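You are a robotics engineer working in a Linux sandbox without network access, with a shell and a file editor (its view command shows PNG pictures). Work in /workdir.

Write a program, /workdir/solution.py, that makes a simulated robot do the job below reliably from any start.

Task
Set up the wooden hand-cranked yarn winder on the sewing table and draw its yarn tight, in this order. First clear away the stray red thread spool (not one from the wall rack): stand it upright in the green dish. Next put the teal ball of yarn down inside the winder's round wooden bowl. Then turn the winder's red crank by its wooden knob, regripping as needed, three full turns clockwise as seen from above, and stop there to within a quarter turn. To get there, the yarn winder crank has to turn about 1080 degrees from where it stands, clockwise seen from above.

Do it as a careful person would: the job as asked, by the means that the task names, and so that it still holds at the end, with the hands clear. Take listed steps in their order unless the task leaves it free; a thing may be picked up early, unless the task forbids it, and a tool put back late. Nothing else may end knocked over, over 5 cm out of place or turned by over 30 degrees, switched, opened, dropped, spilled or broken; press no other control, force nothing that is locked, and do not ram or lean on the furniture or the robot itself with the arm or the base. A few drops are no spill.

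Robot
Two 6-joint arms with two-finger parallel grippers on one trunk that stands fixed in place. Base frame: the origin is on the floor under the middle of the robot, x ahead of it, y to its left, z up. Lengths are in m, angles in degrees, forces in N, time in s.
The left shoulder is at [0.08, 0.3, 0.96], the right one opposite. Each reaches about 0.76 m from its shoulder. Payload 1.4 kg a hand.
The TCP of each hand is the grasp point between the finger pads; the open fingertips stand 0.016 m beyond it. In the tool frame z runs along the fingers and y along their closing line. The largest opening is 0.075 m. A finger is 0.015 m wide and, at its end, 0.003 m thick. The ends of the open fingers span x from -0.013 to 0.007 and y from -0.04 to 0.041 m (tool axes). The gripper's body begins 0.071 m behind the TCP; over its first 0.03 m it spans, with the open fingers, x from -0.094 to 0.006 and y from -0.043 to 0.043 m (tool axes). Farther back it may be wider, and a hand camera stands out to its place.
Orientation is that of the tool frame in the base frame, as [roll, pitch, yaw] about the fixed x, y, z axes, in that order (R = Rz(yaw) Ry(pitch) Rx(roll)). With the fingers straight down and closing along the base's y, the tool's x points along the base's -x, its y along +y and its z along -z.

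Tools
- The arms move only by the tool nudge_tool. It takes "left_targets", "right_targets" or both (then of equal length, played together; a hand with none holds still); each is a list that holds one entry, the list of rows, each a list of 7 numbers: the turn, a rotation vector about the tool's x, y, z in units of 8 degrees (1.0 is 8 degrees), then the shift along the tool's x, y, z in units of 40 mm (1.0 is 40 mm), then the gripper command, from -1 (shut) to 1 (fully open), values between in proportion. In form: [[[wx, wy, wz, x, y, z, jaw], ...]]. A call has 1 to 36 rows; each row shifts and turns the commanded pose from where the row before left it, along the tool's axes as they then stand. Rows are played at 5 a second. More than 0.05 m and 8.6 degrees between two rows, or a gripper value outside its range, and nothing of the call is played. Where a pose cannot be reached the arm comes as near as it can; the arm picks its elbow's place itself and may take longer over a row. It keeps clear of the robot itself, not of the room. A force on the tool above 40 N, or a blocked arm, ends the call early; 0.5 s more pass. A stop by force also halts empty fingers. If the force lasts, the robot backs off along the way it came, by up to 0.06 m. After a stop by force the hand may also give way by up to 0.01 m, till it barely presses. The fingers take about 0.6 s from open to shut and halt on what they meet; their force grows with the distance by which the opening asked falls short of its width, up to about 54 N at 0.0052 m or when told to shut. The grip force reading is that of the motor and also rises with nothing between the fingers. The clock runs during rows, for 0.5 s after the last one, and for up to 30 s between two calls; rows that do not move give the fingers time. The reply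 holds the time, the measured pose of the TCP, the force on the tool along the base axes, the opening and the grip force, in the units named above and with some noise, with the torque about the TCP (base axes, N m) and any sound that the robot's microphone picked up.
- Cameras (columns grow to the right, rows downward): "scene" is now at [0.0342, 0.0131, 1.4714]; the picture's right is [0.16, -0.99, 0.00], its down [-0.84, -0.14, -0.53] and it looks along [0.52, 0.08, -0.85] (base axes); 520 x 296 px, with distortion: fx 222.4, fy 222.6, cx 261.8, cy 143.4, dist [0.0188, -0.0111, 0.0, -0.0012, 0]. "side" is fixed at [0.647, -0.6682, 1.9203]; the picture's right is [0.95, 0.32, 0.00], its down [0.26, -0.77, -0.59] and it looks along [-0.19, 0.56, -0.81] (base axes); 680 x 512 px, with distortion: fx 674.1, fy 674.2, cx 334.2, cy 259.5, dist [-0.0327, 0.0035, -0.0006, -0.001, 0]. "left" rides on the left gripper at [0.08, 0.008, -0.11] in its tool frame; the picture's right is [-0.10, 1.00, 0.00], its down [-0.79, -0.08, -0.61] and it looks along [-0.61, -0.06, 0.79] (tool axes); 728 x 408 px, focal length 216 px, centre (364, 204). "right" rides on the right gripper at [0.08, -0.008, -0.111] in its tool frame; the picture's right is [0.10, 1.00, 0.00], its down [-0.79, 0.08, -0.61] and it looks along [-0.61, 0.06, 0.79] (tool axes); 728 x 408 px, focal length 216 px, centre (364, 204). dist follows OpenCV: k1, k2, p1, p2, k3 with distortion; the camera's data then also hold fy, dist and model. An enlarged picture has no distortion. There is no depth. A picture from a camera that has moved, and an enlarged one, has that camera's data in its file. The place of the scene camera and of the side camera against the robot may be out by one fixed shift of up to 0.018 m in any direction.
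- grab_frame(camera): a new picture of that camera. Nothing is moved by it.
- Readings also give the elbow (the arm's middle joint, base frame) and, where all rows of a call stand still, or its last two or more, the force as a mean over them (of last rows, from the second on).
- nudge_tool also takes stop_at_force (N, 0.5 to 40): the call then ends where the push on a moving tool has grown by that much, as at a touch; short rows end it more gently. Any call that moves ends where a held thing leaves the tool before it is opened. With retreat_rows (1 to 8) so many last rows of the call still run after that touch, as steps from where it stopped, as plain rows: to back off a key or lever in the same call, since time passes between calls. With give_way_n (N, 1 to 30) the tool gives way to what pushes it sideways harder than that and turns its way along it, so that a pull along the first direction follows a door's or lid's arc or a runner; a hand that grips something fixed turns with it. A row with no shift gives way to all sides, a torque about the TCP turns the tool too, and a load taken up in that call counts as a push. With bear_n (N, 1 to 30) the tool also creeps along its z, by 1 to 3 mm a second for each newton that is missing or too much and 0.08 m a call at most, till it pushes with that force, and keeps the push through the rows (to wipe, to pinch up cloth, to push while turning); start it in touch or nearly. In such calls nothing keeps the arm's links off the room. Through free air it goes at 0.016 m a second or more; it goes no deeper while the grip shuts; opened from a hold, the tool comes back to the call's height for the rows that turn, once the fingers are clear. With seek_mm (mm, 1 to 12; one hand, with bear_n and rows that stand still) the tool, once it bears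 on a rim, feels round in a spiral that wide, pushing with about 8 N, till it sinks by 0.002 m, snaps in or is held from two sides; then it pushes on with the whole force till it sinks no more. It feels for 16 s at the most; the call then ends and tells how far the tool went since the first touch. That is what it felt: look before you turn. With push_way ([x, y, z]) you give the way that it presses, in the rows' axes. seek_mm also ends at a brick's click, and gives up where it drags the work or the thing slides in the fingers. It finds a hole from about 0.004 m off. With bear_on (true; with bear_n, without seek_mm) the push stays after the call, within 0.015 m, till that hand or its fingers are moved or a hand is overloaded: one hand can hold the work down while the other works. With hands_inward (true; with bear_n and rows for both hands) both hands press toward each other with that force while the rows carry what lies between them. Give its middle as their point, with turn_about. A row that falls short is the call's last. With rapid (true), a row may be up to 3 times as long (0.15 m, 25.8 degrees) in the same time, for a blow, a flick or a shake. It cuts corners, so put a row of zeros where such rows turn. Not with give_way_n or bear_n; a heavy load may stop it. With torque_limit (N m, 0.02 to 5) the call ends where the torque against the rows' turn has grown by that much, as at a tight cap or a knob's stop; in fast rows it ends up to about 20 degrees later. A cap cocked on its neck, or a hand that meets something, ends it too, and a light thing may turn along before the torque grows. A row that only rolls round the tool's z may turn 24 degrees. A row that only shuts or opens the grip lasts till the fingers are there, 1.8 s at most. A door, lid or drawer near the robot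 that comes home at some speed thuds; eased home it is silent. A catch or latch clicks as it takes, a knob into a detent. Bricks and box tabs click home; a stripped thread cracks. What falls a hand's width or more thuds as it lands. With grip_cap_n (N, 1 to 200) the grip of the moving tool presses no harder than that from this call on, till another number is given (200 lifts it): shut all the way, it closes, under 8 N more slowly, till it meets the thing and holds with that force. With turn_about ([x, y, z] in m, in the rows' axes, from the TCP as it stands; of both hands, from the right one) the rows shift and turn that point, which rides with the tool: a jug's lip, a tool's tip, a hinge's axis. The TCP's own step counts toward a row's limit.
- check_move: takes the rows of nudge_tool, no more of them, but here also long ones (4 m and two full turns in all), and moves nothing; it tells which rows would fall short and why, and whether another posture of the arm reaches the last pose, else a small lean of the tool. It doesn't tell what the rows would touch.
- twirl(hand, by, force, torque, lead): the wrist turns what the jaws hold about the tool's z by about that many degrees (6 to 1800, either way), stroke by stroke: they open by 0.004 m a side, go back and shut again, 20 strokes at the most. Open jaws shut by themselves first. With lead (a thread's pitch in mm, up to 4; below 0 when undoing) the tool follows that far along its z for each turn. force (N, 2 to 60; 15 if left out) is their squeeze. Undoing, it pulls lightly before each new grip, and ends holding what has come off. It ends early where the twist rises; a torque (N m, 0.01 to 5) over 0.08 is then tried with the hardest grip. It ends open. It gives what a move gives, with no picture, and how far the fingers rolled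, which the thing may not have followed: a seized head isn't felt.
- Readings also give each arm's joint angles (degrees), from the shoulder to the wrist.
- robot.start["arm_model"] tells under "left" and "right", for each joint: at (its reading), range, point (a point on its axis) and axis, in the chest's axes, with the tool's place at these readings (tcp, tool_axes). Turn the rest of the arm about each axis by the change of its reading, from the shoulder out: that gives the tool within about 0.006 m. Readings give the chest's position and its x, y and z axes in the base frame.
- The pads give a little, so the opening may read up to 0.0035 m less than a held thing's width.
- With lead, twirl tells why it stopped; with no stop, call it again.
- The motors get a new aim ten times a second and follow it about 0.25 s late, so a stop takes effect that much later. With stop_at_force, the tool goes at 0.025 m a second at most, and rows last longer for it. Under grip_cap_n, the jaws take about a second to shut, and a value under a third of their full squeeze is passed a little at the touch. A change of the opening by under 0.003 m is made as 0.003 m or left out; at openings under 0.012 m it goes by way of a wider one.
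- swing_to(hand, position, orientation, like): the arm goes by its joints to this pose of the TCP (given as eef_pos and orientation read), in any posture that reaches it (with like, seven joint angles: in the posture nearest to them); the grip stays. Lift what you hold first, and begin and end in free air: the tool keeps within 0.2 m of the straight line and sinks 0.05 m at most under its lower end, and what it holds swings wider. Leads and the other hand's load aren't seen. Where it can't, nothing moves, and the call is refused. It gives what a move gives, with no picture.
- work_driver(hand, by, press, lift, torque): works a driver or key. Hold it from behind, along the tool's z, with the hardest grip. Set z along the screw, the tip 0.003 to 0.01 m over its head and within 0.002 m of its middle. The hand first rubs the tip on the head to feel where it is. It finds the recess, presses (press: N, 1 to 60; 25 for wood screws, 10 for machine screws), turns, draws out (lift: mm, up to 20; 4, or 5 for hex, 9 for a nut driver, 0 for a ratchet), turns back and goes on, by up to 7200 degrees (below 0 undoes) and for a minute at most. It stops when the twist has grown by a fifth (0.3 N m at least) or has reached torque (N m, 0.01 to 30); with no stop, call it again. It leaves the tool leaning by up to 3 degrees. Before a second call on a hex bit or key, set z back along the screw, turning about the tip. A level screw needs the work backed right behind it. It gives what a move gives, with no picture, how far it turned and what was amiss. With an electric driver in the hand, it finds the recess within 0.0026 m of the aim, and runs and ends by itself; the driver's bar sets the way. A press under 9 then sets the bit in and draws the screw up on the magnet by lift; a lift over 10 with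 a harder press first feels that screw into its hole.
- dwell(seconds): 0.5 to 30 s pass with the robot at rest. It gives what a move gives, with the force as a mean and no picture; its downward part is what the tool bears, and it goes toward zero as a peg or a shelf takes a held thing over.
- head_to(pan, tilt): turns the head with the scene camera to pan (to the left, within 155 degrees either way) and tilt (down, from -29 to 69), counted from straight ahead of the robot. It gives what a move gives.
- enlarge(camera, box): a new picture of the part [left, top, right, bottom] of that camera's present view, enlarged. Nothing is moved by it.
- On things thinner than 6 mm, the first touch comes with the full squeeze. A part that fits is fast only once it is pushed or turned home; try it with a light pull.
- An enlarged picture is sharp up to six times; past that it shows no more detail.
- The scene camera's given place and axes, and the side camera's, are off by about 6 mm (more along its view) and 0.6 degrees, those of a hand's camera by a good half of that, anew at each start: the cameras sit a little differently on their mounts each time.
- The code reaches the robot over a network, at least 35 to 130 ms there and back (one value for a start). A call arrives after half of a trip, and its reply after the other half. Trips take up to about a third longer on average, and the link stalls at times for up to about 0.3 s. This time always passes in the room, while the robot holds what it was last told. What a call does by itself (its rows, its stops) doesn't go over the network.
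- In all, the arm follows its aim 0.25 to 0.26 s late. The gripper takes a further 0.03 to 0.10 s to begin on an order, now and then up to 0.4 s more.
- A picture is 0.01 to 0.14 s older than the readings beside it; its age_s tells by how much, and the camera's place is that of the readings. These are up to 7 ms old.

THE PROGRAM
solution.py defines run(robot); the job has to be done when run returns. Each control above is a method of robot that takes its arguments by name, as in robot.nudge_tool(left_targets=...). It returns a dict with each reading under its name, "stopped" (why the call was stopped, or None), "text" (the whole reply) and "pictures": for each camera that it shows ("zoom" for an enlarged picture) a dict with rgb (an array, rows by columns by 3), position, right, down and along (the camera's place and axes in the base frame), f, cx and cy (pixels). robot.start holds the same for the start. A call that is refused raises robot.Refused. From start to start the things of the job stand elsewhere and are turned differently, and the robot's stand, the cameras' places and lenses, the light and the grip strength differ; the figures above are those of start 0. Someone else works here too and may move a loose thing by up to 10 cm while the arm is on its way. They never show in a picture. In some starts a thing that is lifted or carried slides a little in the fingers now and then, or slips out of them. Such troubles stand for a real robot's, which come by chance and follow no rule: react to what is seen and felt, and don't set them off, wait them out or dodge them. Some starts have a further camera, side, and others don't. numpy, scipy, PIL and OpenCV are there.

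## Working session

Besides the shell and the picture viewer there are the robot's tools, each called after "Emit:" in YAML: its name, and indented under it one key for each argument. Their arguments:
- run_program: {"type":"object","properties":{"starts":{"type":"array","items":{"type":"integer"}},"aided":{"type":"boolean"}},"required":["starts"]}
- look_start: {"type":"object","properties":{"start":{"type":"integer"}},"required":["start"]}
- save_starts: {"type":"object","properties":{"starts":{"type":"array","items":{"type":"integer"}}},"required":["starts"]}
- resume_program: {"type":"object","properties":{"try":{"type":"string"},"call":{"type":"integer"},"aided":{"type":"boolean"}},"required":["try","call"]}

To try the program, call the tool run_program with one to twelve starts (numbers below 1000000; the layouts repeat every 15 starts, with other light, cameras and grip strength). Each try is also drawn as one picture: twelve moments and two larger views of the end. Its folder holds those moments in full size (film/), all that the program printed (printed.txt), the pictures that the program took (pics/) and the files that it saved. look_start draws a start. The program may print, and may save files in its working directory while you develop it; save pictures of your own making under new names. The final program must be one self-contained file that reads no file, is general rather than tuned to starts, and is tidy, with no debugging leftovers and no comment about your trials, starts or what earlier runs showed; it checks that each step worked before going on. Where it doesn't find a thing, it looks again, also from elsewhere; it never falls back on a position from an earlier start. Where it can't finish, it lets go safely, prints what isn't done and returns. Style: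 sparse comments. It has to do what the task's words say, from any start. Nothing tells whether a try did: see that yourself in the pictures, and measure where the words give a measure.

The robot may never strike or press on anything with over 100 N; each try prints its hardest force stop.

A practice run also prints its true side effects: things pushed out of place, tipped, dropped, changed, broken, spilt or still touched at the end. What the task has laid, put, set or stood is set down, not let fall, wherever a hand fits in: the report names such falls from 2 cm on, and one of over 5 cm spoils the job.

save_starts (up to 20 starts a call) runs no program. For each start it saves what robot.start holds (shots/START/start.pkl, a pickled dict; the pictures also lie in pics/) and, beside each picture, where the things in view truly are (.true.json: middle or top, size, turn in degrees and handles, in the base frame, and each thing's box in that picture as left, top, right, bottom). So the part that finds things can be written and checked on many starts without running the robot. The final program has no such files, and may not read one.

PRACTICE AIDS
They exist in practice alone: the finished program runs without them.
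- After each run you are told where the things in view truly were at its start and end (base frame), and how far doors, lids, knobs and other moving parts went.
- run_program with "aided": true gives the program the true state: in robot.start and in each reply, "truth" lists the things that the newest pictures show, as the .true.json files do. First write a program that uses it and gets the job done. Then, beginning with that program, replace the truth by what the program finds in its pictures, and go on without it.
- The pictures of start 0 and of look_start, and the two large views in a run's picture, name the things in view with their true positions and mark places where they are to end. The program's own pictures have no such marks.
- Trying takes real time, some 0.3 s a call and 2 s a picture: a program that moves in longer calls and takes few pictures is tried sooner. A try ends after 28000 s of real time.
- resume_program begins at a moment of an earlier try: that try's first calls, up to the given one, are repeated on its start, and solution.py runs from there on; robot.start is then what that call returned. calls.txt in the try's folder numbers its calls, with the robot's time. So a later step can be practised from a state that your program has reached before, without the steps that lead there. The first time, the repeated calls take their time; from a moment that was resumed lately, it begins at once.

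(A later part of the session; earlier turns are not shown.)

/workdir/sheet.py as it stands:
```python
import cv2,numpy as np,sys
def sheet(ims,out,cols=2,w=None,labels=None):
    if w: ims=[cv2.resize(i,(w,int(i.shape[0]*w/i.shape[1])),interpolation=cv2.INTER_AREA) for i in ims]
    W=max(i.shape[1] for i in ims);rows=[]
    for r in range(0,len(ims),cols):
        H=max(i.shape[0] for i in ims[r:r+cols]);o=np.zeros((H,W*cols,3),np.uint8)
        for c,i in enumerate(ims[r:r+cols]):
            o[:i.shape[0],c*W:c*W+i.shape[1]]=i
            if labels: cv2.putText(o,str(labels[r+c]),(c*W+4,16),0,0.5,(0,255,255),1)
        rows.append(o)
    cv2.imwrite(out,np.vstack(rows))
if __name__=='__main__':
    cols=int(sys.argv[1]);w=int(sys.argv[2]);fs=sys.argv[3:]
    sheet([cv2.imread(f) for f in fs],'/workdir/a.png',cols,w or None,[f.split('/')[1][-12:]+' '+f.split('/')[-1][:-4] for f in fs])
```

```bash
cd /workdir && ls && wc -l src/* && cat build.py && cat src/a_vision.py
```

```text
a.png
b.png
build.py
c.png
colstat.py
core.py
dims.py
fing.py
kin.py
lib0.py
logsheet.py
m_scene.png
mont.py
pics
runs
sheet.py
shots
show.py
solution.py
src
start0
t_ball.py
t_knob.py
t_patch.py
t_plan.py
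t_spool.py
tab.py
test1.py
tips.py
  287 src/a_vision.py
  187 src/b_arm.py
  356 src/c_job.py
   57 src/dev.py
    4 src/dev_survey.py
  106 src/vis.py
  997 total
import sys
s=''.join(open('src/'+f).read() for f in('a_vision.py','b_arm.py','c_job.py'))
open('core.py','w').write(s)
if len(sys.argv)>1: s+=''.join(open('src/'+a+'.py').read() for a in sys.argv[1:])
open('solution.py','w').write(s)
"""Set up the yarn winder: spool into the dish, ball into the bowl, three turns of the crank."""
from collections import namedtuple
from itertools import product

import cv2
import numpy as np
from scipy.ndimage import map_coordinates
from scipy.optimize import least_squares
from scipy.spatial.transform import Rotation

norm = np.linalg.norm
UP = np.array([0.0, 0.0, 1.0])

# Sizes in metres; heights are above the table top.
TABLE = 0.78
BOARD, PLATTER, DISC_TOP, KNOB_MIDDLE = 0.018, 0.036, 0.040, 0.075
DISH_FLOOR, DISH_RIM, DISH_RADIUS = 0.004, 0.029, 0.058
SPOOL_HALF, SPOOL_RADIUS = 0.023, 0.0155
BALL_HALF, BALL_RADIUS = 0.0285, 0.034
CRANK_RADIUS, DISC_TO_PLATTER, DISC_TO_BOWL = 0.038, 0.09, 0.21
WORK_MIDDLE = np.array([0.47, 0.07, TABLE])
CRANK_TURN = 1080.0


def unit(v):
    return v / norm(v)


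def level(v):
    return v * [1.0, 1.0, 0.0]


def heading(degrees):
    return np.array([np.cos(np.radians(degrees)), np.sin(np.radians(degrees)), 0.0])


def bearing(v):
    return np.degrees(np.arctan2(v[1], v[0]))


def wrap(degrees):
    return (degrees + 180.0) % 360.0 - 180.0


def angle(a, b):
    return np.degrees(np.arctan2(norm(np.cross(a, b)), a @ b))


def swing(a, b):
    """The smallest rotation that takes direction a to direction b."""
    axis = np.cross(a, b)
    return Rotation.from_rotvec(axis / (norm(axis) + 1e-12) * angle(a, b), degrees=True).as_matrix()


# ---------------------------------------------------------------- pictures and outlines

class View:
    """An undistorted picture with its camera."""

    def __init__(self, picture, shift=0.0):
        self.rgb = picture["rgb"].astype(np.float32)
        self.eye = np.array(picture["position"]) + shift
        self.axes = np.array([picture[k] for k in ("right", "down", "along")])
        self.f = picture["f"]
        self.centre = np.array([picture["cx"], picture["cy"]]) - 0.5
        self.size = np.array(self.rgb.shape[1::-1])

    def project(self, points):
        q = (points - self.eye) @ self.axes.T
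        return self.centre + self.f * q[..., :2] / np.maximum(q[..., 2:], 1e-3)

    def at_height(self, pixel, z):
        ray = np.append((pixel - self.centre) / self.f, 1.0) @ self.axes
        return self.eye + ray * (z - self.eye[2]) / min(ray[2], -1e-6)

    def pixel_size(self, point):
        return max((point - self.eye) @ self.axes[2], 1e-3) / self.f

    def shade(self, weights):
        """A mix of the log colours; with weights that sum to zero it ignores brightness."""
        return np.log(cv2.GaussianBlur(self.rgb, (0, 0), 1.0) + 8) @ np.array(weights, np.float32)


def sample(image, pixels):
    return map_coordinates(image, [pixels[..., 1], pixels[..., 0]], order=1, cval=np.nan)


class Hull:
    """The convex outline of some points in a picture."""

    def __init__(self, view, points):
        pixels = view.project(points)
        order = cv2.convexHull(pixels.astype(np.float32), returnPoints=False).ravel()
        self.points, self.pixels = points[order], pixels[order]
        edges = np.roll(self.pixels, -1, 0) - self.pixels
        self.lengths = norm(edges, axis=1) + 1e-9
        self.normals = edges[:, ::-1] * [1, -1] / self.lengths[:, None]

    def covers(self, pixels):
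        return (pixels @ self.normals.T - (self.pixels * self.normals).sum(1)).max(1) < 0

    def samples(self, count=64):
        ends = np.cumsum(self.lengths)
        s = (np.arange(count) + 0.5) * ends[-1] / count
        i = np.searchsorted(ends, s)
        t = ((ends[i] - s) / self.lengths[i])[:, None]
        return t * self.points[i] + (1 - t) * np.roll(self.points, -1, 0)[i], self.normals[i]


def outline(view, parts, holes):
    """Points and outward picture normals on the border of the parts less the holes."""
    parts, holes = [Hull(view, p) for p in parts], [Hull(view, p) for p in holes]
    points, normals = [], []
    for hull in parts + holes:
        p, n = hull.samples()
        pixels = view.project(p)
        keep = np.ones(len(p), bool)
        if hull in holes:
            keep, n = np.any([h.covers(pixels) for h in parts], 0), -n
        for other in holes if hull in holes else parts + holes:
            if other is not hull:
                keep &= ~other.covers(pixels)
        points.append(p[keep])
        normals.append(n[keep])
    return np.vstack(points), np.vstack(normals)


def lathe(centre, axis, *profile):
    a = np.linspace(0, 2 * np.pi, 40, endpoint=False)
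    rings = np.vstack([np.c_[r * np.cos(a), r * np.sin(a), np.full_like(a, z)] for r, z in profile])
    return centre + rings @ swing(UP, axis).T


def spool_form(view, centre, axis):
    end = axis if (view.eye - centre) @ axis > 0 else -axis
    end = end if end[2] > -0.9 else axis
    thread = lathe(centre, end, (0.0115, -0.019), (0.0143, -0.0155), (0.0143, 0.0155), (0.0115, 0.019))
    return [thread], [lathe(centre, end, (SPOOL_RADIUS, 0.0190), (SPOOL_RADIUS, SPOOL_HALF))]


def ball_form(view, centre, axis):
    rings = [(BALL_RADIUS * np.cos(a), BALL_HALF * np.sin(a)) for a in np.linspace(-1.5, 1.5, 15)]
    return [lathe(centre, axis, *rings)], []


def dish_form(view, centre, axis):
    return [lathe(centre, axis, (DISH_RADIUS, DISH_RIM - DISH_FLOOR))], []


def disc_form(view, centre, axis):
    return [lathe(centre, axis, (0.052, 0.0), (0.052, -0.009))], []


def bowl_form(view, centre, axis):
    floor, mouth = (lathe(centre, axis, (0.0458, z)) for z in (0.0, 0.0295))
    bare = np.vstack([a[Hull(view, b).covers(view.project(a))] for a, b in ((floor, mouth), (mouth, floor))])
    return [lathe(centre, axis, (0.0512, 0.0), (0.0512, 0.0295))], [bare] if len(bare) > 8 else []


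def knob_form(view, centre, axis):
    stem = lathe(centre, axis, (0.0063, -0.035), (0.0063, -0.01))
    bulb = lathe(centre, axis, (0.0063, -0.023), (0.0109, -0.010), (0.0109, 0.0115), (0.006, 0.0185))
    return [stem, bulb], []


# weights and contrast give the shade in which a thing stands out from what lies round it; sure is the share
# of its outline that has to show; hue is its log red/green and log green/blue less those of the table top.
Shape = namedtuple("Shape", "name form weights contrast radius sure hue", defaults=[0.6, None])
SPOOL = Shape("spool", spool_form, (1, -2, 1), 0.45, 0.028, 0.68, (0.73, -0.35))
BALL = Shape("ball", ball_form, (-1, 1, 0), 0.35, 0.035, 0.55, (-0.74, -0.27))
DISH = Shape("dish", dish_form, (-1, 1, 0), 0.15, 0.062, 0.6, (-0.31, -0.17))
DISC = Shape("crank", disc_form, (1, -2, 1), 0.25, 0.055, 0.6, (0.71, -0.13))
BOWL = Shape("bowl", bowl_form, (-1, 1.3, 0), 0.25, 0.060, 0.45)
KNOB = Shape("knob", knob_form, (-0.3, 1.3, -1), 0.20, 0.035, 0.62)
FINGER = np.array([[4, 38, 14.5], [4, 39.3, 14.5], [-11, 37.5, 10], [-20, 37.5, 0], [-38, 37.5, -30],
                   [7, 44.3, -15]]) / 1000

Fit = namedtuple("Fit", "centre axis support")


def edges(view, shade, pixels, normals, reach):
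    """Where along each normal the shade falls most steeply, and by how much it falls there."""
    steps = np.arange(-reach - 2, reach + 2.1, 0.5)
    line = sample(shade, pixels[:, None] + steps[:, None] * normals[:, None])
    steps = steps[4:-4]
    slope = np.nan_to_num(line[:, :-8] - line[:, 8:]) * (1 - 0.4 * (steps / reach) ** 2)
    found = pixels + steps[slope.argmax(1)][:, None] * normals
    across = found[:, None] + np.linspace(-3.5, 3.5, 15)[:, None] * normals[:, None]
    fall = np.nan_to_num(sample(shade, across[:, 0]) - sample(shade, across[:, -1]))
    # Blur mixes the plain colours, so the edge lies where they are mixed half and half.
    colour = np.nan_to_num(np.stack([sample(view.rgb[..., c], across) for c in range(3)], -1))
    inner, outer = colour[:, :2].mean(1, keepdims=True), colour[:, -2:].mean(1, keepdims=True)
    share = ((colour - outer) * (inner - outer)).sum(2) / (((inner - outer) ** 2).sum(2) + 1e-6)
    return found + (7.5 * np.clip(share, 0, 1).mean(1) - 3.75)[:, None] * normals, fall


def agreement(shape, shade, pixels, normals, probe):
    fall = sample(shade, pixels - probe * normals) - sample(shade, pixels + probe * normals)
    return np.clip(np.nan_to_num(fall) / shape.contrast, -0.5, 1).mean(-1)


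def fit(view, shape, centre, axis=UP, search=0.02, keep_height=False, lean=0.0):
    """Fit a thing's outline near centre; lean is how far (degrees) its axis is likely to be off."""
    shade = view.shade(shape.weights)
    points, normals = outline(view, *shape.form(view, centre, axis))
    step = max(min(shape.radius / 14, search / 4), 1.5 * view.pixel_size(centre))
    probe = max(2.0, 0.8 * step / view.pixel_size(centre))
    grid = np.arange(-(search // step), search // step + 1) * step
    if keep_height:
        ways, depths = np.eye(3), [0.0]
    else:
        ways, depths = np.vstack([view.axes[:2], unit(centre - view.eye)]), np.linspace(-search, search, 7)
    shifts = np.array([(a, b, c) for a in grid for b in grid for c in depths]) @ ways
    score = agreement(shape, shade, view.project(points + shifts[:, None]), normals, probe)
    guess, given = centre, axis
    centre = centre + shifts[np.argmax(score - 0.04 * (norm(shifts, axis=1) / search) ** 2)]

    for reach in (2.5 * probe, 1.5 * probe, 4.0, 3.0):
        points, normals = outline(view, *shape.form(view, centre, axis))
        found, fall = edges(view, shade, view.project(points), normals, reach)
        clear = fall > 0.5 * shape.contrast

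        def moved(x):
            return centre + x[:3] / 1000, Rotation.from_rotvec(x[3:], degrees=True).as_matrix()

        def misfit(x):
            place, turn = moved(x)
            off = ((view.project(place + (points - centre) @ turn.T) - found) * normals).sum(1)[clear]
            scale = 0.4 * reach
            return np.r_[scale * np.arctan(off / scale), np.cross(turn @ axis, given) * 115 / max(lean, 0.02),
                         x[3:] @ axis * 100, (place - guess) * [1 / search, 1 / search, 1e5 if keep_height else 1 / search]]

        centre, turn = moved(least_squares(misfit, np.zeros(6), max_nfev=12).x)
        axis = turn @ axis

    points, normals = outline(view, *shape.form(view, centre, axis))
    pixels = view.project(points)
    found, fall = edges(view, shade, pixels, normals, 4.0)
    near = norm(found - pixels, axis=1) < max(2.0, 0.045 * shape.radius / view.pixel_size(centre))
    return Fit(centre, axis, np.mean(near & (fall > 0.5 * shape.contrast)))


def squeezed_ball(way, gap):
    """The ball between the fingers: narrower along way, and bulging across it."""
    narrow = min((gap + 0.0055) / (2 * BALL_RADIUS), 1.0)
    strain = narrow * np.outer(way, way) + narrow ** -0.25 * (np.eye(3) - np.outer(way, way))
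    return BALL._replace(form=lambda view, centre, axis: ([centre + ball_form(view, 0.0, axis)[0][0] @ strain], []))


def best_place(view, shape, places, axis=UP):
    """The index of the place where the shape's outline suits the picture best."""
    shade, scores = view.shade(shape.weights), []
    for place in places:
        points, normals = outline(view, *shape.form(view, place, axis))
        probe = max(2.0, 0.003 / view.pixel_size(place))
        scores.append(agreement(shape, shade, view.project(points), normals, probe))
    return int(np.argmax(scores))


def patches(view, shape):
    """Pixels at the middles of patches with about the shape's hue and size, the likeliest first."""
    hue = np.dstack([view.shade((1, -1, 0)), view.shade((0, 1, -1))])
    grid = np.array([(x, y, TABLE) for x in np.linspace(0.28, 0.55, 20) for y in np.linspace(-0.15, 0.35, 30)])
    hue -= [np.nanmedian(sample(hue[..., c], view.project(grid))) for c in (0, 1)]
    hue /= np.maximum(norm(hue, axis=2, keepdims=True) / norm(shape.hue), 1)
    like = np.exp(-((hue - shape.hue) ** 2).sum(2) / (0.4 * norm(shape.hue)) ** 2)
    size = shape.radius / view.pixel_size(WORK_MIDDLE)
    like = cv2.GaussianBlur(like, (0, 0), 0.35 * size)
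    around = [np.roll(like, (1.5 * size * heading(a)[:2]).astype(int), (0, 1)) for a in range(0, 360, 30)]
    score = like - np.sort(around, axis=0)[-3]
    peak = (score > 0.03) & (score == cv2.dilate(score, np.ones((int(2 * size), int(2 * size)))))
    return np.argwhere(peak)[np.argsort(-score[peak]), ::-1]


class Camera:
    def __init__(self, robot, name):
        self.robot, self.name = robot, name
        self.frame = View(robot.start["pictures"][name])
        self.shift = np.zeros(3)

    def zoom(self, centre, radius):
        """A new picture that shows everything within radius of centre."""
        size = self.frame.size
        half = size * np.clip(radius / self.frame.pixel_size(centre) / size[1], 1 / 12, 1 / 2)
        middle = np.clip(self.frame.project(centre), half, size - half)
        box = [int(round(edge)) for edge in (*(middle - half), *(middle + half))]
        return View(self.robot.enlarge(camera=self.name, box=box)["pictures"]["zoom"], self.shift)
```

```bash
cd /workdir && cat src/b_arm.py
```

```text
# ---------------------------------------------------------------- the arms

class Trouble(Exception):
    """Something did not go as planned."""


class Pose(namedtuple("Pose", "point azimuth tilt")):
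    """A hand that closes level, its fingers leaning by tilt from straight down toward azimuth."""

    @property
    def axes(self):
        (c, s, _), (down, ahead, _) = heading(self.azimuth), heading(self.tilt)
        return np.array([[-c * down, -s, c * ahead], [-s * down, c, s * ahead], [-ahead, 0.0, -down]])

    def moved(self, by):
        return self._replace(point=self.point + by)

    def back(self, distance):
        return self.moved(-distance * self.axes[:, 2])

    def raised_to(self, z):
        return self.moved(UP * max(z - self.point[2], 0.0))

    def turned(self, pivot, degrees):
        point = pivot + Rotation.from_euler("z", degrees, degrees=True).apply(self.point - pivot)
        return Pose(point, self.azimuth + degrees, self.tilt)


def between(start, end, stride, pivot=None):
    """Poses from start (left out) to end: in a straight line, or round an upright axis through pivot."""
    turn = abs(end.azimuth - start.azimuth) + abs(end.tilt - start.tilt)
    count = int(max(norm(end.point - start.point) / stride, turn / 6)) + 1
    if pivot is None:
        pivot, sweep = start.point, 0.0
    else:
        sweep = wrap(bearing(end.point - pivot) - bearing(start.point - pivot))
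    end = end.turned(pivot, -sweep)
    return [Pose(*(a + (b - a) * t for a, b in zip(start, end))).turned(pivot, sweep * t)
            for t in np.arange(1, count + 1) / count]


# Balls round the fingers, the body, the wrist and the camera: x, y, z in the tool frame, radius, room wanted.
HAND = np.array([[-3, 40, 8, 8, 18], [-3, -40, 8, 8, 18], [-10, 44, -20, 16, 18], [-10, -44, -20, 16, 18],
                 [-25, 42, -58, 28, 25], [-25, -42, -58, 28, 25], [-72, 25, -92, 28, 25], [-72, -25, -92, 28, 25],
                 [-44, 0, -150, 55, 30], [45, 0, -135, 14, 30], [87, 0, -119, 16, 45]]) / 1000


def gaps(pose, obstacles):
    """How far each ball of the hand is from the table, the robot's stand and the obstacles (x, y, radius, top)."""
    centres = pose.point + HAND[:, :3] @ pose.axes.T
    posts = np.array([(0.06, 0.3, 0.06, 1.0), (0.06, -0.3, 0.06, 1.0), *obstacles])
    aside = np.c_[norm(centres[:, None, :2] - posts[:, :2], axis=2) - posts[:, 2], centres[:, 0] - 0.16]
    above = centres[:, 2:] - np.append(posts[:, 3], 0.85)
    distance = np.hypot(aside.clip(0), above.clip(0)).min(1)
    distance[4:] = np.minimum(distance[4:], centres[4:, 2] - TABLE)
    return distance - HAND[:, 3]


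class Arm:
    OPEN, SPAN = 0.075, 0.511

    def __init__(self, robot, side):
        self.robot, self.side = robot, side
        self.base = np.array(robot.start["chest position"]) + robot.start["arm_model"][side]["point"][0]
        self.base[2] = robot.start["chest position"][2]
        self.parking = Pose(self.base + [0.25, 0.6 * self.base[1], 0.0], 0.0, 10.0)
        self.camera, self.mount = Camera(robot, side), None
        self.camera_error, self.calibration = np.zeros(3), 0.0
        self.read(robot.start)
        self.take_aim_from_reading()
        self.opening = self.gap

    def read(self, reply):
        self.at = np.array(reply[f"{self.side}_eef_pos"])
        self.axes = Rotation.from_euler("xyz", reply[f"{self.side}_orientation"], degrees=True).as_matrix()
        self.gap = reply[f"{self.side}_finger_gap"]
        frame = self.camera.frame
        self.mount = self.mount or ((frame.eye - self.at) @ self.axes, frame.axes @ self.axes)
        frame.eye, frame.axes = self.at + self.axes @ self.mount[0], self.mount[1] @ self.axes.T
        self.camera.shift = self.axes @ self.camera_error

    def take_aim_from_reading(self):
        azimuth = self.facing(self.at) + wrap(bearing(self.axes[:, 1]) - 90 - self.facing(self.at))
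        tilt = bearing([-self.axes[2, 2], self.axes[:, 2] @ heading(azimuth)])
        self.aim, self.aim_axes = Pose(self.at, azimuth, tilt), self.axes

    def facing(self, point):
        return bearing(point - self.base)

    def posture(self, pose):
        """The span from shoulder to wrist, how far out the wrist is, and the wrist's pitch, yaw and roll."""
        upper, lower = 0.264, 0.2523
        x, _, z = pose.axes.T
        wrist = pose.point - 0.166 * z - 0.044 * x - self.base
        out = unit(level(wrist))
        link = unit((z @ out) * out + z[2] * UP)
        wrist = wrist - 0.074 * link - 0.02 * out
        bend = np.arccos(np.clip((wrist @ wrist - upper ** 2 - lower ** 2) / (2 * upper * lower), -1, 1))
        forearm = bearing([wrist[2], wrist @ out]) + bearing([lower + upper * np.cos(bend), upper * np.sin(bend)])
        pitch = 166.2 - bearing([-link[2], link @ out]) - forearm
        return norm(wrist), wrist @ out, pitch, angle(z, link), angle(x, link[2] * out - (link @ out) * UP)

    def ease(self, pose):
        """How well a pose lies within the arm's range: 0 at its border, 1 far inside."""
        span, out, pitch, yaw, roll = self.posture(pose)
        return min((self.SPAN - span) / 0.02, (out - 0.08) / 0.06, (85 - abs(pitch)) / 15, (75 - yaw) / 20,
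                   (112 - roll) / 15, 1.0)

    def cost(self, poses, obstacles, error=0.0):
        """Low for poses that are easy to reach and leave room round the hand; infinite if they are not."""
        ease = min(self.ease(pose) for pose in poses)
        if ease <= 0:
            return np.inf
        room = np.min([gaps(pose.moved(-error), obstacles) for pose in poses], axis=0) / HAND[:, 4]
        if room.min() <= 0:
            return np.inf
        askew = poses[0].azimuth - self.facing(poses[0].point)
        return 0.6 * (1 - ease) ** 2 + 2 * ((1 - room).clip(0) ** 2).sum() + (askew / 100) ** 2

    def stretched(self, pose):
        """The pose, with the fingers leaning further out if the arm falls short otherwise."""
        for more in range(13):
            if self.posture(pose._replace(tilt=pose.tilt + more))[0] < self.SPAN:
                return pose._replace(tilt=pose.tilt + more)
        raise Trouble(f"the {self.side} arm cannot reach so far")

    def play(self, poses, **options):
        for first in range(0, len(poses), 36):
            rows, aim, axes = [], self.aim, self.aim_axes
            for pose in poses[first:first + 36]:
                turn = Rotation.from_matrix(axes.T @ pose.axes).as_rotvec(degrees=True)
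                shift = (pose.point - aim.point) @ axes
                rows.append([*(turn / 8).tolist(), *(shift / 0.04).tolist(), 2 * self.opening / self.OPEN - 1])
                aim, axes = pose, pose.axes
            reply = self.robot.nudge_tool(**{f"{self.side}_targets": [rows]}, **options)
            self.aim, self.aim_axes = aim, axes
            self.read(reply)
            if reply["stopped"] or "out of reach" in reply["text"]:
                self.take_aim_from_reading()
                raise Trouble(f"the {self.side} arm stopped: {reply['stopped'] or 'out of reach'}")

    def slide(self, to, stride=0.012):
        self.play(between(self.aim, self.stretched(to), stride))

    def reach(self, point, tolerance=0.0025, tries=3):
        """Bring the measured TCP to a point nearby; the soft joints leave it short of its aim."""
        for _ in range(tries):
            if norm(point - self.at) > tolerance:
                self.slide(self.aim.moved(point - self.at))

    def travel(self, goal, obstacles, load=0.0):
        """Go to a pose by the lowest way that clears the obstacles; load hangs that far under the TCP."""
        for height in np.arange(TABLE + 0.09, TABLE + 0.21, 0.015):
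            start, end = self.stretched(self.aim.raised_to(height)), self.stretched(goal.raised_to(height))
            across = between(start, end, 0.025, self.base)
            if all(gaps(p.moved(-UP * load), obstacles).min() > 0.028 for p in across):
                break
        self.play(between(self.aim, start, 0.02) + [start] + across + between(end, self.stretched(goal), 0.015))

    def set_jaws(self, opening, **options):
        self.opening = opening
        self.play([self.aim] * 4, **options)

    def calibrate(self):
        """Take the camera's error out, so that the open fingers are seen where they are read."""
        if self.calibration > 0.6:
            return
        pair = [(FINGER * [1, side, 1]) @ self.axes.T for side in (-1, 1)]
        shape = Shape("fingers", lambda view, centre, axis: ([centre + f for f in pair], []), [-1 / 3] * 3, 0.4, 0.03)
        seen = fit(self.camera.zoom(self.at, 0.05), shape, self.at, search=0.01)
        if seen.support > max(self.calibration, 0.4):
            self.calibration = seen.support
            self.camera_error = self.camera_error + (self.at - seen.centre) @ self.axes
            self.camera.shift = self.axes @ self.camera_error

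    def see(self, shape, expected, search, lean=4.0, least=0.45):
        view = self.camera.zoom(expected.centre, shape.radius + search)
        seen = fit(view, shape, expected.centre, expected.axis, search, lean=lean)
        if seen.support < least:
            raise Trouble(f"the {shape.name} is not where it was")
        return seen

    def levelled(self, seen):
        """Where to move to meet an upright thing; the hand leans off its reading by as much as the thing seems to."""
        return self.at + swing(seen.axis, UP) @ (seen.centre - self.at)
```

```bash
cd /workdir && cat src/c_job.py; cat src/dev.py
```

```text
# ---------------------------------------------------------------- what is where

def lying(spool):
    return abs(spool.axis[2]) < 0.7


def depth(shape, axis):
    """How far the spool or the ball reaches down from its centre."""
    down, aside = abs(axis[2]), norm(level(axis))
    if shape is SPOOL:
        return SPOOL_HALF * down + SPOOL_RADIUS * aside
    return np.hypot(BALL_HALF * down, BALL_RADIUS * aside)


def knob_at(pivot, degrees):
    return pivot + CRANK_RADIUS * heading(degrees) + (KNOB_MIDDLE - DISC_TOP) * UP


class Scene:
    """The things of the job as they were last seen."""

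    def __init__(self, robot, arms):
        self.robot, self.arms = robot, arms
        self.head, self.pan = Camera(robot, "scene"), None
        self.things = {}
        self.crank_angle = None

    def __getitem__(self, shape):
        return self.things[shape]

    def on_winder(self, distance):
        disc = self[DISC].centre
        return disc + distance * unit(level(self[BOWL].centre - disc))

    def floor(self, point):
        """The height of whatever lies under a point."""
        tops = [(self.on_winder(0), 0.052, DISC_TOP), (self.on_winder(DISC_TO_PLATTER), 0.036, PLATTER)]
        tops += [(self.on_winder(d), 0.065, BOARD) for d in np.linspace(0, DISC_TO_BOWL, 8)]
        if DISH in self.things:
            tops.append((self[DISH].centre, DISH_RADIUS, DISH_FLOOR))
        return TABLE + next((top for centre, radius, top in tops if norm(level(point - centre)) < radius), 0.0)

    def obstacles(self, apart_from=None):
        """Upright cylinders round all that stands on the table, less those round a given point."""
        if BOWL not in self.things:
            return [(*WORK_MIDDLE[:2], 0.1, TABLE + 0.06)]
        posts = [(self.on_winder(d), 0.07, BOARD) for d in np.linspace(0, DISC_TO_BOWL, 4)]
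        posts += [(self.on_winder(DISC_TO_PLATTER), 0.036, PLATTER), (self[DISC].centre, 0.052, DISC_TOP),
                  (self[BOWL].centre, 0.051, 0.048), (knob_at(self[DISC].centre, self.crank_angle), 0.012, 0.095)]
        behind = np.cross(self.on_winder(1) - self.on_winder(0), UP)
        posts.append((self.on_winder(0.14) + 0.04 * behind * np.sign(behind[0]), 0.012, 0.12))  # the yarn guide
        for shape, radius, top in ((DISH, DISH_RADIUS, DISH_RIM), (BALL, BALL_RADIUS, BALL_HALF), (SPOOL, 0.02, SPOOL_HALF)):
            if shape in self.things:
                posts.append((self[shape].centre, radius, self[shape].centre[2] - TABLE + top))
        return [(*centre[:2], radius, TABLE + top) for centre, radius, top in posts
                if apart_from is None or norm(level(centre - apart_from)) > radius]

    def cameras(self):
        """The head's camera turned three ways, then those of the free hands over the table."""
        for pan in (5, 30, -20):
            if pan != self.pan:
                self.robot.head_to(pan=pan, tilt=57)
                self.pan, self.head.frame = pan, View(self.robot.grab_frame(camera="scene")["pictures"]["scene"])
            yield self.head
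        for arm in self.arms:
            if arm.opening > 0:
                azimuth = arm.facing(WORK_MIDDLE)
                arm.travel(Pose(arm.base + 0.38 * heading(azimuth) + 0.03 * UP, azimuth, 15.0), self.obstacles())
                yield arm.camera
                arm.travel(arm.parking, self.obstacles())

    def survey(self, *shapes):
        missing = list(shapes)
        for camera in self.cameras():
            overview = camera.zoom(WORK_MIDDLE, 0.3)
            while missing and self.find(camera, overview, missing[0]):
                missing.pop(0)
            if not missing:
                return
        raise Trouble(f"cannot find the {missing[0].name}")

    def resting(self, view, pixel, height):
        """The point on a pixel's ray that lies so high above whatever is under it."""
        for top in (DISC_TOP, PLATTER, BOARD, DISH_FLOOR, 0.0):
            point = view.at_height(pixel, TABLE + top + height)
            if self.floor(point) >= TABLE + top:
                return point

    def guesses(self, view, shape, pixel):
        """The ways in which the shape could rest at a pixel."""
        if shape is DISC:
            return [(view.at_height(pixel, TABLE + DISC_TOP), UP)]
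        if shape is DISH:
            return [(view.at_height(pixel, TABLE + 0.02) - (0.02 - DISH_FLOOR) * UP, UP)]
        axes = [UP] + [heading(a) for a in range(0, 180, 30) if shape is SPOOL]
        return [(self.resting(view, pixel, depth(shape, axis)), axis) for axis in axes]

    def find(self, camera, overview, shape):
        """Look for a thing where it was last, then wherever its colour shows."""
        pixels = [p for p in patches(overview, shape) if within_work(overview.at_height(p, TABLE + 0.02))][:5]
        if shape in self.things:
            pixels.insert(0, overview.project(self[shape].centre + 0.016 * UP * (shape is DISH)))
        for pixel in pixels:
            guesses = self.guesses(overview, shape, pixel)
            view = camera.zoom(guesses[0][0], shape.radius + 0.03)
            fits = [fit(view, shape, centre, axis, 0.025, keep_height=True, lean=0 if axis is UP else 15)
                    for centre, axis in guesses]
            seen = max(fits, key=lambda f: f.support)
            if seen.support > shape.sure and (shape is not DISC or self.find_winder(camera, overview, view, seen.centre)):
                self.things[shape] = seen._replace(axis=unit(level(seen.axis)) if lying(seen) else UP)
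                return True
        return False

    def find_winder(self, camera, overview, view, pivot):
        """Find the bowl and the knob that go with a crank's disc."""
        if BOWL not in self.things:
            places = [pivot + DISC_TO_BOWL * heading(a) + (BOARD - DISC_TOP) * UP for a in np.arange(0, 360, 1.5)]
            place = places[best_place(overview, BOWL, places)]
            bowl = fit(camera.zoom(place, 0.08), BOWL, place, search=0.01, keep_height=True)
            if bowl.support < BOWL.sure:
                return False
            self.things[BOWL] = bowl
        degrees = np.arange(0.0, 360.0, 4.0)
        self.note_crank(degrees[best_place(view, KNOB, [knob_at(pivot, a) for a in degrees])])
        return True

    def note_crank(self, degrees):
        """Keep the knob's bearing as one continuous number over all turns."""
        before = degrees if self.crank_angle is None else self.crank_angle
        self.crank_angle = before + wrap(degrees - before)

    def holds(self, holder, shape):
        thing = self[shape]
        return norm(level(thing.centre - self[holder].centre)) < 0.025 and not lying(thing)


def within_work(point):
    return 0.22 < point[0] < 0.8 and -0.35 < point[1] < 0.45


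# ---------------------------------------------------------------- the job

# force: the squeeze; widths: openings that show a hold; lean: how far from upright it may be set down.
Grip = namedtuple("Grip", "force widths lean release")
GRIPS = {SPOOL: Grip(25, (0.02, 0.04), 15, 0.055), BALL: Grip(15, (0.025, 0.07), 40, Arm.OPEN)}
TILTS = range(-35, 66, 5)
STANDOFF, HOVER, ABOVE_CENTRE, ROUND_KNOB = 0.11, 0.065, 0.005, 0.052


class Job:
    def __init__(self, robot):
        self.robot = robot
        self.arms = [Arm(robot, side) for side in ("left", "right")]
        self.scene = Scene(robot, self.arms)
        self.crank_goal = None
        self.steps = [("stand the spool in the dish", lambda: self.transfer(SPOOL, DISH)),
                      ("put the ball in the bowl", lambda: self.transfer(BALL, BOWL)),
                      ("turn the crank three turns", self.wind)]
        self.left_to_do = self.steps

    def check(self):
        """Look at the table with the hands clear and note which steps are still to do."""
        self.clear_hands()
        self.scene.survey(DISC, DISH, BALL, SPOOL)
        if self.crank_goal is None:
            self.crank_goal = self.scene.crank_angle - CRANK_TURN
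        done = (self.scene.holds(DISH, SPOOL), self.scene.holds(BOWL, BALL),
                self.scene.crank_angle - self.crank_goal < 30)
        self.left_to_do = [step for step, ok in zip(self.steps, done) if not ok]

    def clear_hands(self):
        for arm in self.arms:
            if norm(arm.aim.point - arm.parking.point) > 0.02:
                if arm.opening == 0:
                    arm.set_jaws(Arm.OPEN)
                if arm.at[2] < TABLE + 0.1:
                    arm.slide(arm.aim.back(0.085))
                arm.opening = Arm.OPEN
                arm.travel(arm.parking, self.scene.obstacles())

    # ---- spool and ball

    def easiest(self, arm, poses, lift):
        """The cost and the pose of the best of some poses at one point, with the ways in and out."""
        obstacles = self.scene.obstacles(apart_from=poses[0].point)
        rated = [(arm.cost([p, p.back(0.04), p.back(STANDOFF), p.moved(lift * UP)], obstacles), p) for p in poses]
        return min(rated, key=lambda r: r[0])

    def all_round(self, arm, point, tilt):
        return [Pose(point, arm.facing(point) + askew, tilt) for askew in range(-105, 106, 15)]

    def plan_release(self, arm, shape, floor):
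        point = floor + (depth(shape, UP) + ABOVE_CENTRE) * UP
        return [self.easiest(arm, self.all_round(arm, point, tilt), HOVER) for tilt in TILTS]

    def choose_release(self, options, shape, upright_tilt):
        """The cheapest option, given the hand's tilt at which the held thing is upright."""
        def total(option):
            lean = abs(wrap(2 * (option[1].tilt - upright_tilt)) / 2) / GRIPS[shape].lean
            return option[0] + lean ** 2 if lean <= 1 else np.inf
        best = min(options, key=total)
        return total(best), best[1]

    def plan_grasp(self, shape, holder):
        thing, plans = self.scene[shape], []
        point = thing.centre + ABOVE_CENTRE * UP
        for arm in self.arms:
            releases = self.plan_release(arm, shape, self.scene[holder].centre)
            for tilt in TILTS:
                poses = self.all_round(arm, point, tilt)
                if lying(thing):
                    askew = [wrap(bearing(way * thing.axis) - arm.facing(point)) for way in (1, -1)]
                    poses = [Pose(point, arm.facing(point) + a, tilt) for a in askew]
                cost, grasp = self.easiest(arm, poses, 0.05)
                cost += self.choose_release(releases, shape, tilt + 90 * lying(thing))[0]
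                plans.append((cost + ((tilt - 35) / 100) ** 2, arm, grasp))
        cost, arm, grasp = min(plans, key=lambda plan: plan[0])
        if cost == np.inf:
            raise Trouble(f"no hand can take the {shape.name} to the {holder.name}")
        return arm, grasp

    def transfer(self, shape, holder):
        arm, grasp = self.plan_grasp(shape, holder)
        held = self.pick(arm, grasp, shape)
        self.deliver(arm, shape, held, holder)

    def pick(self, arm, grasp, shape):
        """Take hold of a thing and lift it; returns its place in the tool frame."""
        thing, grip = self.scene[shape], GRIPS[shape]
        arm.travel(grasp.back(STANDOFF), self.scene.obstacles())
        arm.calibrate()
        axis, lean = thing.axis, 10 if lying(thing) else 1.5
        for search, back in ((0.035, 0.055), (0.012, 0.03), (0.01, 0.0), (0.01, 0.0)):
            thing = arm.see(shape, thing._replace(axis=axis), search, lean)
            arm.reach(thing.centre + ABOVE_CENTRE * UP - back * arm.axes[:, 2])
        held = Fit((thing.centre - arm.at) @ arm.axes, thing.axis @ arm.axes, thing.support)
        arm.set_jaws(0.0, grip_cap_n=grip.force)
        arm.play([arm.aim] * 4)
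        self.confirm_hold(arm, shape)
        del self.scene.things[shape]
        arm.slide(arm.aim.moved(0.045 * UP))
        return self.in_hand(arm, shape, held)

    def confirm_hold(self, arm, shape):
        low, high = GRIPS[shape].widths
        if not low < arm.gap < high:
            raise Trouble(f"the {shape.name} is not in the hand")

    def in_hand(self, arm, shape, held):
        self.confirm_hold(arm, shape)
        expected = Fit(arm.at + arm.axes @ held.centre, arm.axes @ held.axis, held.support)
        if shape is BALL:
            seen = arm.see(squeezed_ball(arm.axes[:, 1], arm.gap), expected, 0.012, lean=0.0, least=0.0)
        else:
            seen = arm.see(shape, expected, 0.012, lean=4.0, least=0.0)
        if seen.support < 0.4:
            return held
        return Fit((seen.centre - arm.at) @ arm.axes, seen.axis @ arm.axes, seen.support)

    def deliver(self, arm, shape, held, holder):
        upright_tilt = bearing([-held.axis[2], -held.axis[0]])
        cost, release = self.choose_release(self.plan_release(arm, shape, self.scene[holder].centre), shape, upright_tilt)
        if cost == np.inf:
            raise Trouble(f"the {holder.name} is out of reach")
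        hover = release.moved(HOVER * UP - 0.02 * heading(release.azimuth))
        arm.travel(hover, self.scene.obstacles(), load=0.02)
        arm.reach(hover.point, tolerance=0.008, tries=1)
        target = arm.see(holder, self.scene[holder], 0.035)
        held = self.in_hand(arm, shape, held)
        axis = swing(target.axis, UP) @ arm.axes @ held.axis
        point = arm.levelled(target) + depth(shape, axis) * UP - swing(target.axis, UP) @ arm.axes @ held.centre
        arm.reach(point + 0.035 * UP)
        self.set_down(arm, shape, point)
        self.scene.things[shape] = Fit(self.scene[holder].centre + depth(shape, UP) * UP, UP, 0.0)

    def set_down(self, arm, shape, point):
        """Lower the held thing until the hand stops following, and let go."""
        arm.reach(point + 0.008 * UP)
        for _ in range(8):
            before = arm.at[2]
            arm.slide(arm.aim.moved(-0.004 * UP))
            if before - arm.at[2] < 0.0015 and arm.at[2] < point[2] + 0.006:
                break
        self.confirm_hold(arm, shape)
        arm.set_jaws(GRIPS[shape].release)

    # ---- crank

    def plan_stroke(self, arms, pivot, knob):
        """The arm, its first pose and the sweep for the next stroke; the hand turns along with the crank."""
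        error = pivot - self.scene[DISC].centre
        obstacles = self.scene.obstacles(apart_from=knob_at(pivot - error, self.scene.crank_angle))
        plans = []
        for arm, tilt, most in product(arms, range(40, 69, 4), range(20, 81, 10)):
            sweep = min(most, self.scene.crank_angle - self.crank_goal)
            middle = Pose(knob + ABOVE_CENTRE * UP, 0.0, tilt).turned(pivot, -sweep / 2)
            middle = middle._replace(azimuth=arm.facing(middle.point))
            poses = [middle.turned(pivot, sweep * t) for t in (0, 0.25, -0.25, -0.5, 0.5)]
            plans.append((arm.cost(poses, obstacles, error) + 25 / sweep + (tilt / 120) ** 2, arm, poses[-1], sweep))
        cost, *plan = min(plans, key=lambda plan: plan[0])
        if cost == np.inf:
            raise Trouble("the knob is out of reach")
        return plan

    def see_knob(self, arm, knob):
        seen = arm.see(KNOB, Fit(knob, UP, 0.0), 0.01, lean=5.0, least=0.0)
        return seen.centre if seen.support > KNOB.sure else knob

    def wind(self):
        scene = self.scene
        pivot = scene[DISC].centre
        arm, start, _ = self.plan_stroke(self.arms, pivot, knob_at(pivot, scene.crank_angle))
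        arm.travel(start.back(STANDOFF).moved(0.03 * UP), scene.obstacles())
        arm.calibrate()
        pivot = arm.levelled(arm.see(DISC, scene[DISC], 0.035))
        knob = knob_at(pivot, scene.crank_angle)
        arm.opening = ROUND_KNOB
        arm.slide(self.plan_stroke([arm], pivot, knob)[1].back(0.045))
        knob = self.see_knob(arm, knob)
        while scene.crank_angle - self.crank_goal > 8:
            _, start, sweep = self.plan_stroke([arm], pivot, knob)
            arm.slide(start)
            knob = self.see_knob(arm, knob)
            arm.reach(knob + ABOVE_CENTRE * UP, tolerance=0.004, tries=2)
            scene.note_crank(bearing(knob - pivot))
            knob = self.stroke(arm, pivot, knob, sweep)

    def stroke(self, arm, pivot, knob, sweep):
        """Grip the knob, carry it clockwise by sweep and let go; returns where it has got to."""
        arm.set_jaws(0.0, grip_cap_n=35)
        if not 0.016 < arm.gap < 0.03:
            raise Trouble("the knob is not in the hand")
        held = (knob - arm.at) @ arm.axes
        try:
            arm.play(between(arm.aim, arm.aim._replace(point=arm.at).turned(pivot, -sweep), 0.005, pivot))
        finally:
            knob = arm.at + arm.axes @ held
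            self.scene.note_crank(bearing(knob - pivot))
        arm.set_jaws(ROUND_KNOB)
        return knob


def run(robot):
    job = Job(robot)
    for _ in range(12):
        try:
            job.check()
            if not job.left_to_do:
                print("Done.")
                return
            job.left_to_do[0][1]()
        except (Trouble, robot.Refused) as trouble:
            print(f"Trouble: {trouble}")
    print("Not done:", ", ".join(name for name, _ in job.left_to_do))


# ---- DEV TAIL
import pickle as _pk, traceback as _tb
np.set_printoptions(precision=4, suppress=True, linewidth=200)
_LOG = []; _N = dict(pic=0, call=0, truth=None)
_fit = fit
_OUT = []; _print = print
def print(*a):
    _OUT.append(' '.join(str(x) for x in a))
    if _OUT[-1].startswith(('Trouble', 'Done', 'Not done', 'Traceback')): _print(_N['call'], _OUT[-1][-600:])
def _tr(name):
    T = _N['truth'] or []
    key = {'spool': 'thread spool', 'ball': 'leftover yarn', 'dish': 'button dish', 'crank': 'yarn winder crank', 'bowl': 'yarn bowl'}.get(name)
    return [(t.get('centre', t.get('top')), t.get('tilt', t.get('now'))) for t in T if t['name'] == key and t.get('centre', [0, 0])[1] < 0.4]
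def fit(view, shape, centre, axis=UP, search=0.02, keep_height=False, lean=0.0):
    r = _fit(view, shape, centre, axis, search, keep_height, lean)
    pts = outline(view, *shape.form(view, r.centre, r.axis))[0]
    _LOG.append(dict(pic=view.no, shape=shape.name, guess=centre, gaxis=axis, search=search, keep=keep_height, lean=lean, centre=r.centre, axis=r.axis, support=r.support, eye=view.eye, px=view.project(pts), truth=_N['truth']))
    if not (keep_height and axis is not UP and r.support < 0.5):
        print(f"  fit#{view.no} {shape.name} s={r.support:.2f} c={r.centre} d={np.round((r.centre-centre)*1000,1)} ax={np.round(r.axis,2)}", _tr(shape.name) or '')
    return r
_vi = View.__init__
def _vinit(s, *a, **k):
    _vi(s, *a, **k); s.no = _N['pic']
View.__init__ = _vinit
_nc = Scene.note_crank
def _note(s, d):
    _nc(s, d); print(f"  crank {s.crank_angle:.0f}")
Scene.note_crank = _note
_pg = Job.plan_grasp
def _plan(s, *a):
    r = _pg(s, *a); print('PLAN', r[0].side, r[1]); return r
Job.plan_grasp = _plan
_pl = Arm.play
def _play(s, poses, **k):
    try: _pl(s, poses, **k)
    finally: print(f"{_N['call']} t={_N['t']} {s.side[0]} n={len(poses)} at={s.at} off={np.round((s.at-s.aim.point)*1000,1)} az={s.aim.azimuth:.0f} ti={s.aim.tilt:.0f} rot={np.degrees(Rotation.from_matrix(s.axes@s.aim_axes.T).magnitude()):.1f} gap={s.gap} F={_N['r'][s.side+'_ft_force']}", _N['extra'] or '')
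Arm.play = _play
class _Proxy:
    def __init__(s, r): s.r = r; s.start = r.start; s.Refused = r.Refused
    def __getattr__(s, n):
        def f(**k):
            r = getattr(s.r, n)(**k); _N['call'] += 1
            if r.get('pictures'):
                _N['pic'] += 1; t = r.get('truth'); _N['truth'] = t['things'] if isinstance(t, dict) else t
            if n == 'nudge_tool':
                _N['t'] = r['t']; _N['r'] = r
                _N['extra'] = [l for l in r['text'].split('\n') if not l.startswith(('left_', 'right_', 'chest', 'head', 't:')) and 'allow a turn' not in l]
            return r
        return f
_run = run
def run(robot):
    try: _main(_Proxy(robot))
    except Exception: print(_tb.format_exc())
    finally: _pk.dump(_LOG, open('log.pkl', 'wb')); open('out.txt', 'w').write('\n'.join(_OUT) + '\n')
def _main(robot): _run(robot)
```

```bash
cd /workdir && python3 build.py dev && cat src/dev_survey.py show.py && ls runs
```

```text
def _main(robot):
    job = Job(robot)
    job.check()
    print([n for n, _ in job.left_to_do])
"""python3 show.py RUN cols width pic-numbers/ranges : pictures with fitted outlines -> a.png"""
import sys,glob,pickle,cv2,numpy as np,os
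from sheet import sheet
def path(run,n): return sorted((f for f in glob.glob(f'{run}/pics/*.png') if '/000_' not in f),key=lambda f:int(f.split('/')[-1].split('_')[0]))[n-1]
def load(run,n):
    import json
    f=path(run,n);d=json.load(open(f[:-3]+'json'));d['rgb']=cv2.imread(f)[:,:,::-1].copy();return d
def pic(run,n,L=None):
    f=path(run,n);im=cv2.imread(f)
    if L is None: L=pickle.load(open(run+'/log.pkl','rb')) if os.path.exists(run+'/log.pkl') else []
    fs=[l for l in L if l['pic']==n];lab=str(n)
    for name in dict.fromkeys(l['shape'] for l in fs):
        l=max((l for l in fs if l['shape']==name),key=lambda l:l['support']);lab+=f" {name} {l['support']:.2f}"
        for p in l['px']: cv2.circle(im,(int(round(p[0])),int(round(p[1]))),1,(255,0,255),-1)
    return im,lab
def find(r): return sorted(glob.glob(f'runs/*{r}'))[-1] if not os.path.isdir(r) else r
if __name__=='__main__':
    ims=[];labs=[];cols,w=int(sys.argv[1]),int(sys.argv[2])
    for a in sys.argv[3:]:
        if not a.replace('-','').isdigit(): run=find(a);continue
        x=list(map(int,a.split('-')))
        for n in range(x[0],x[-1]+1):
            try: i,l=pic(run,n)
            except IndexError: continue
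            ims.append(i);labs.append(run.split('_')[-1][5:]+':'+l)
    sheet(ims,'a.png',cols,w,labs)
002_start0
003_start0
004_start0
005_start1
005_start12
005_start14
005_start23
005_start4
005_start7
006_start1
006_start12
```

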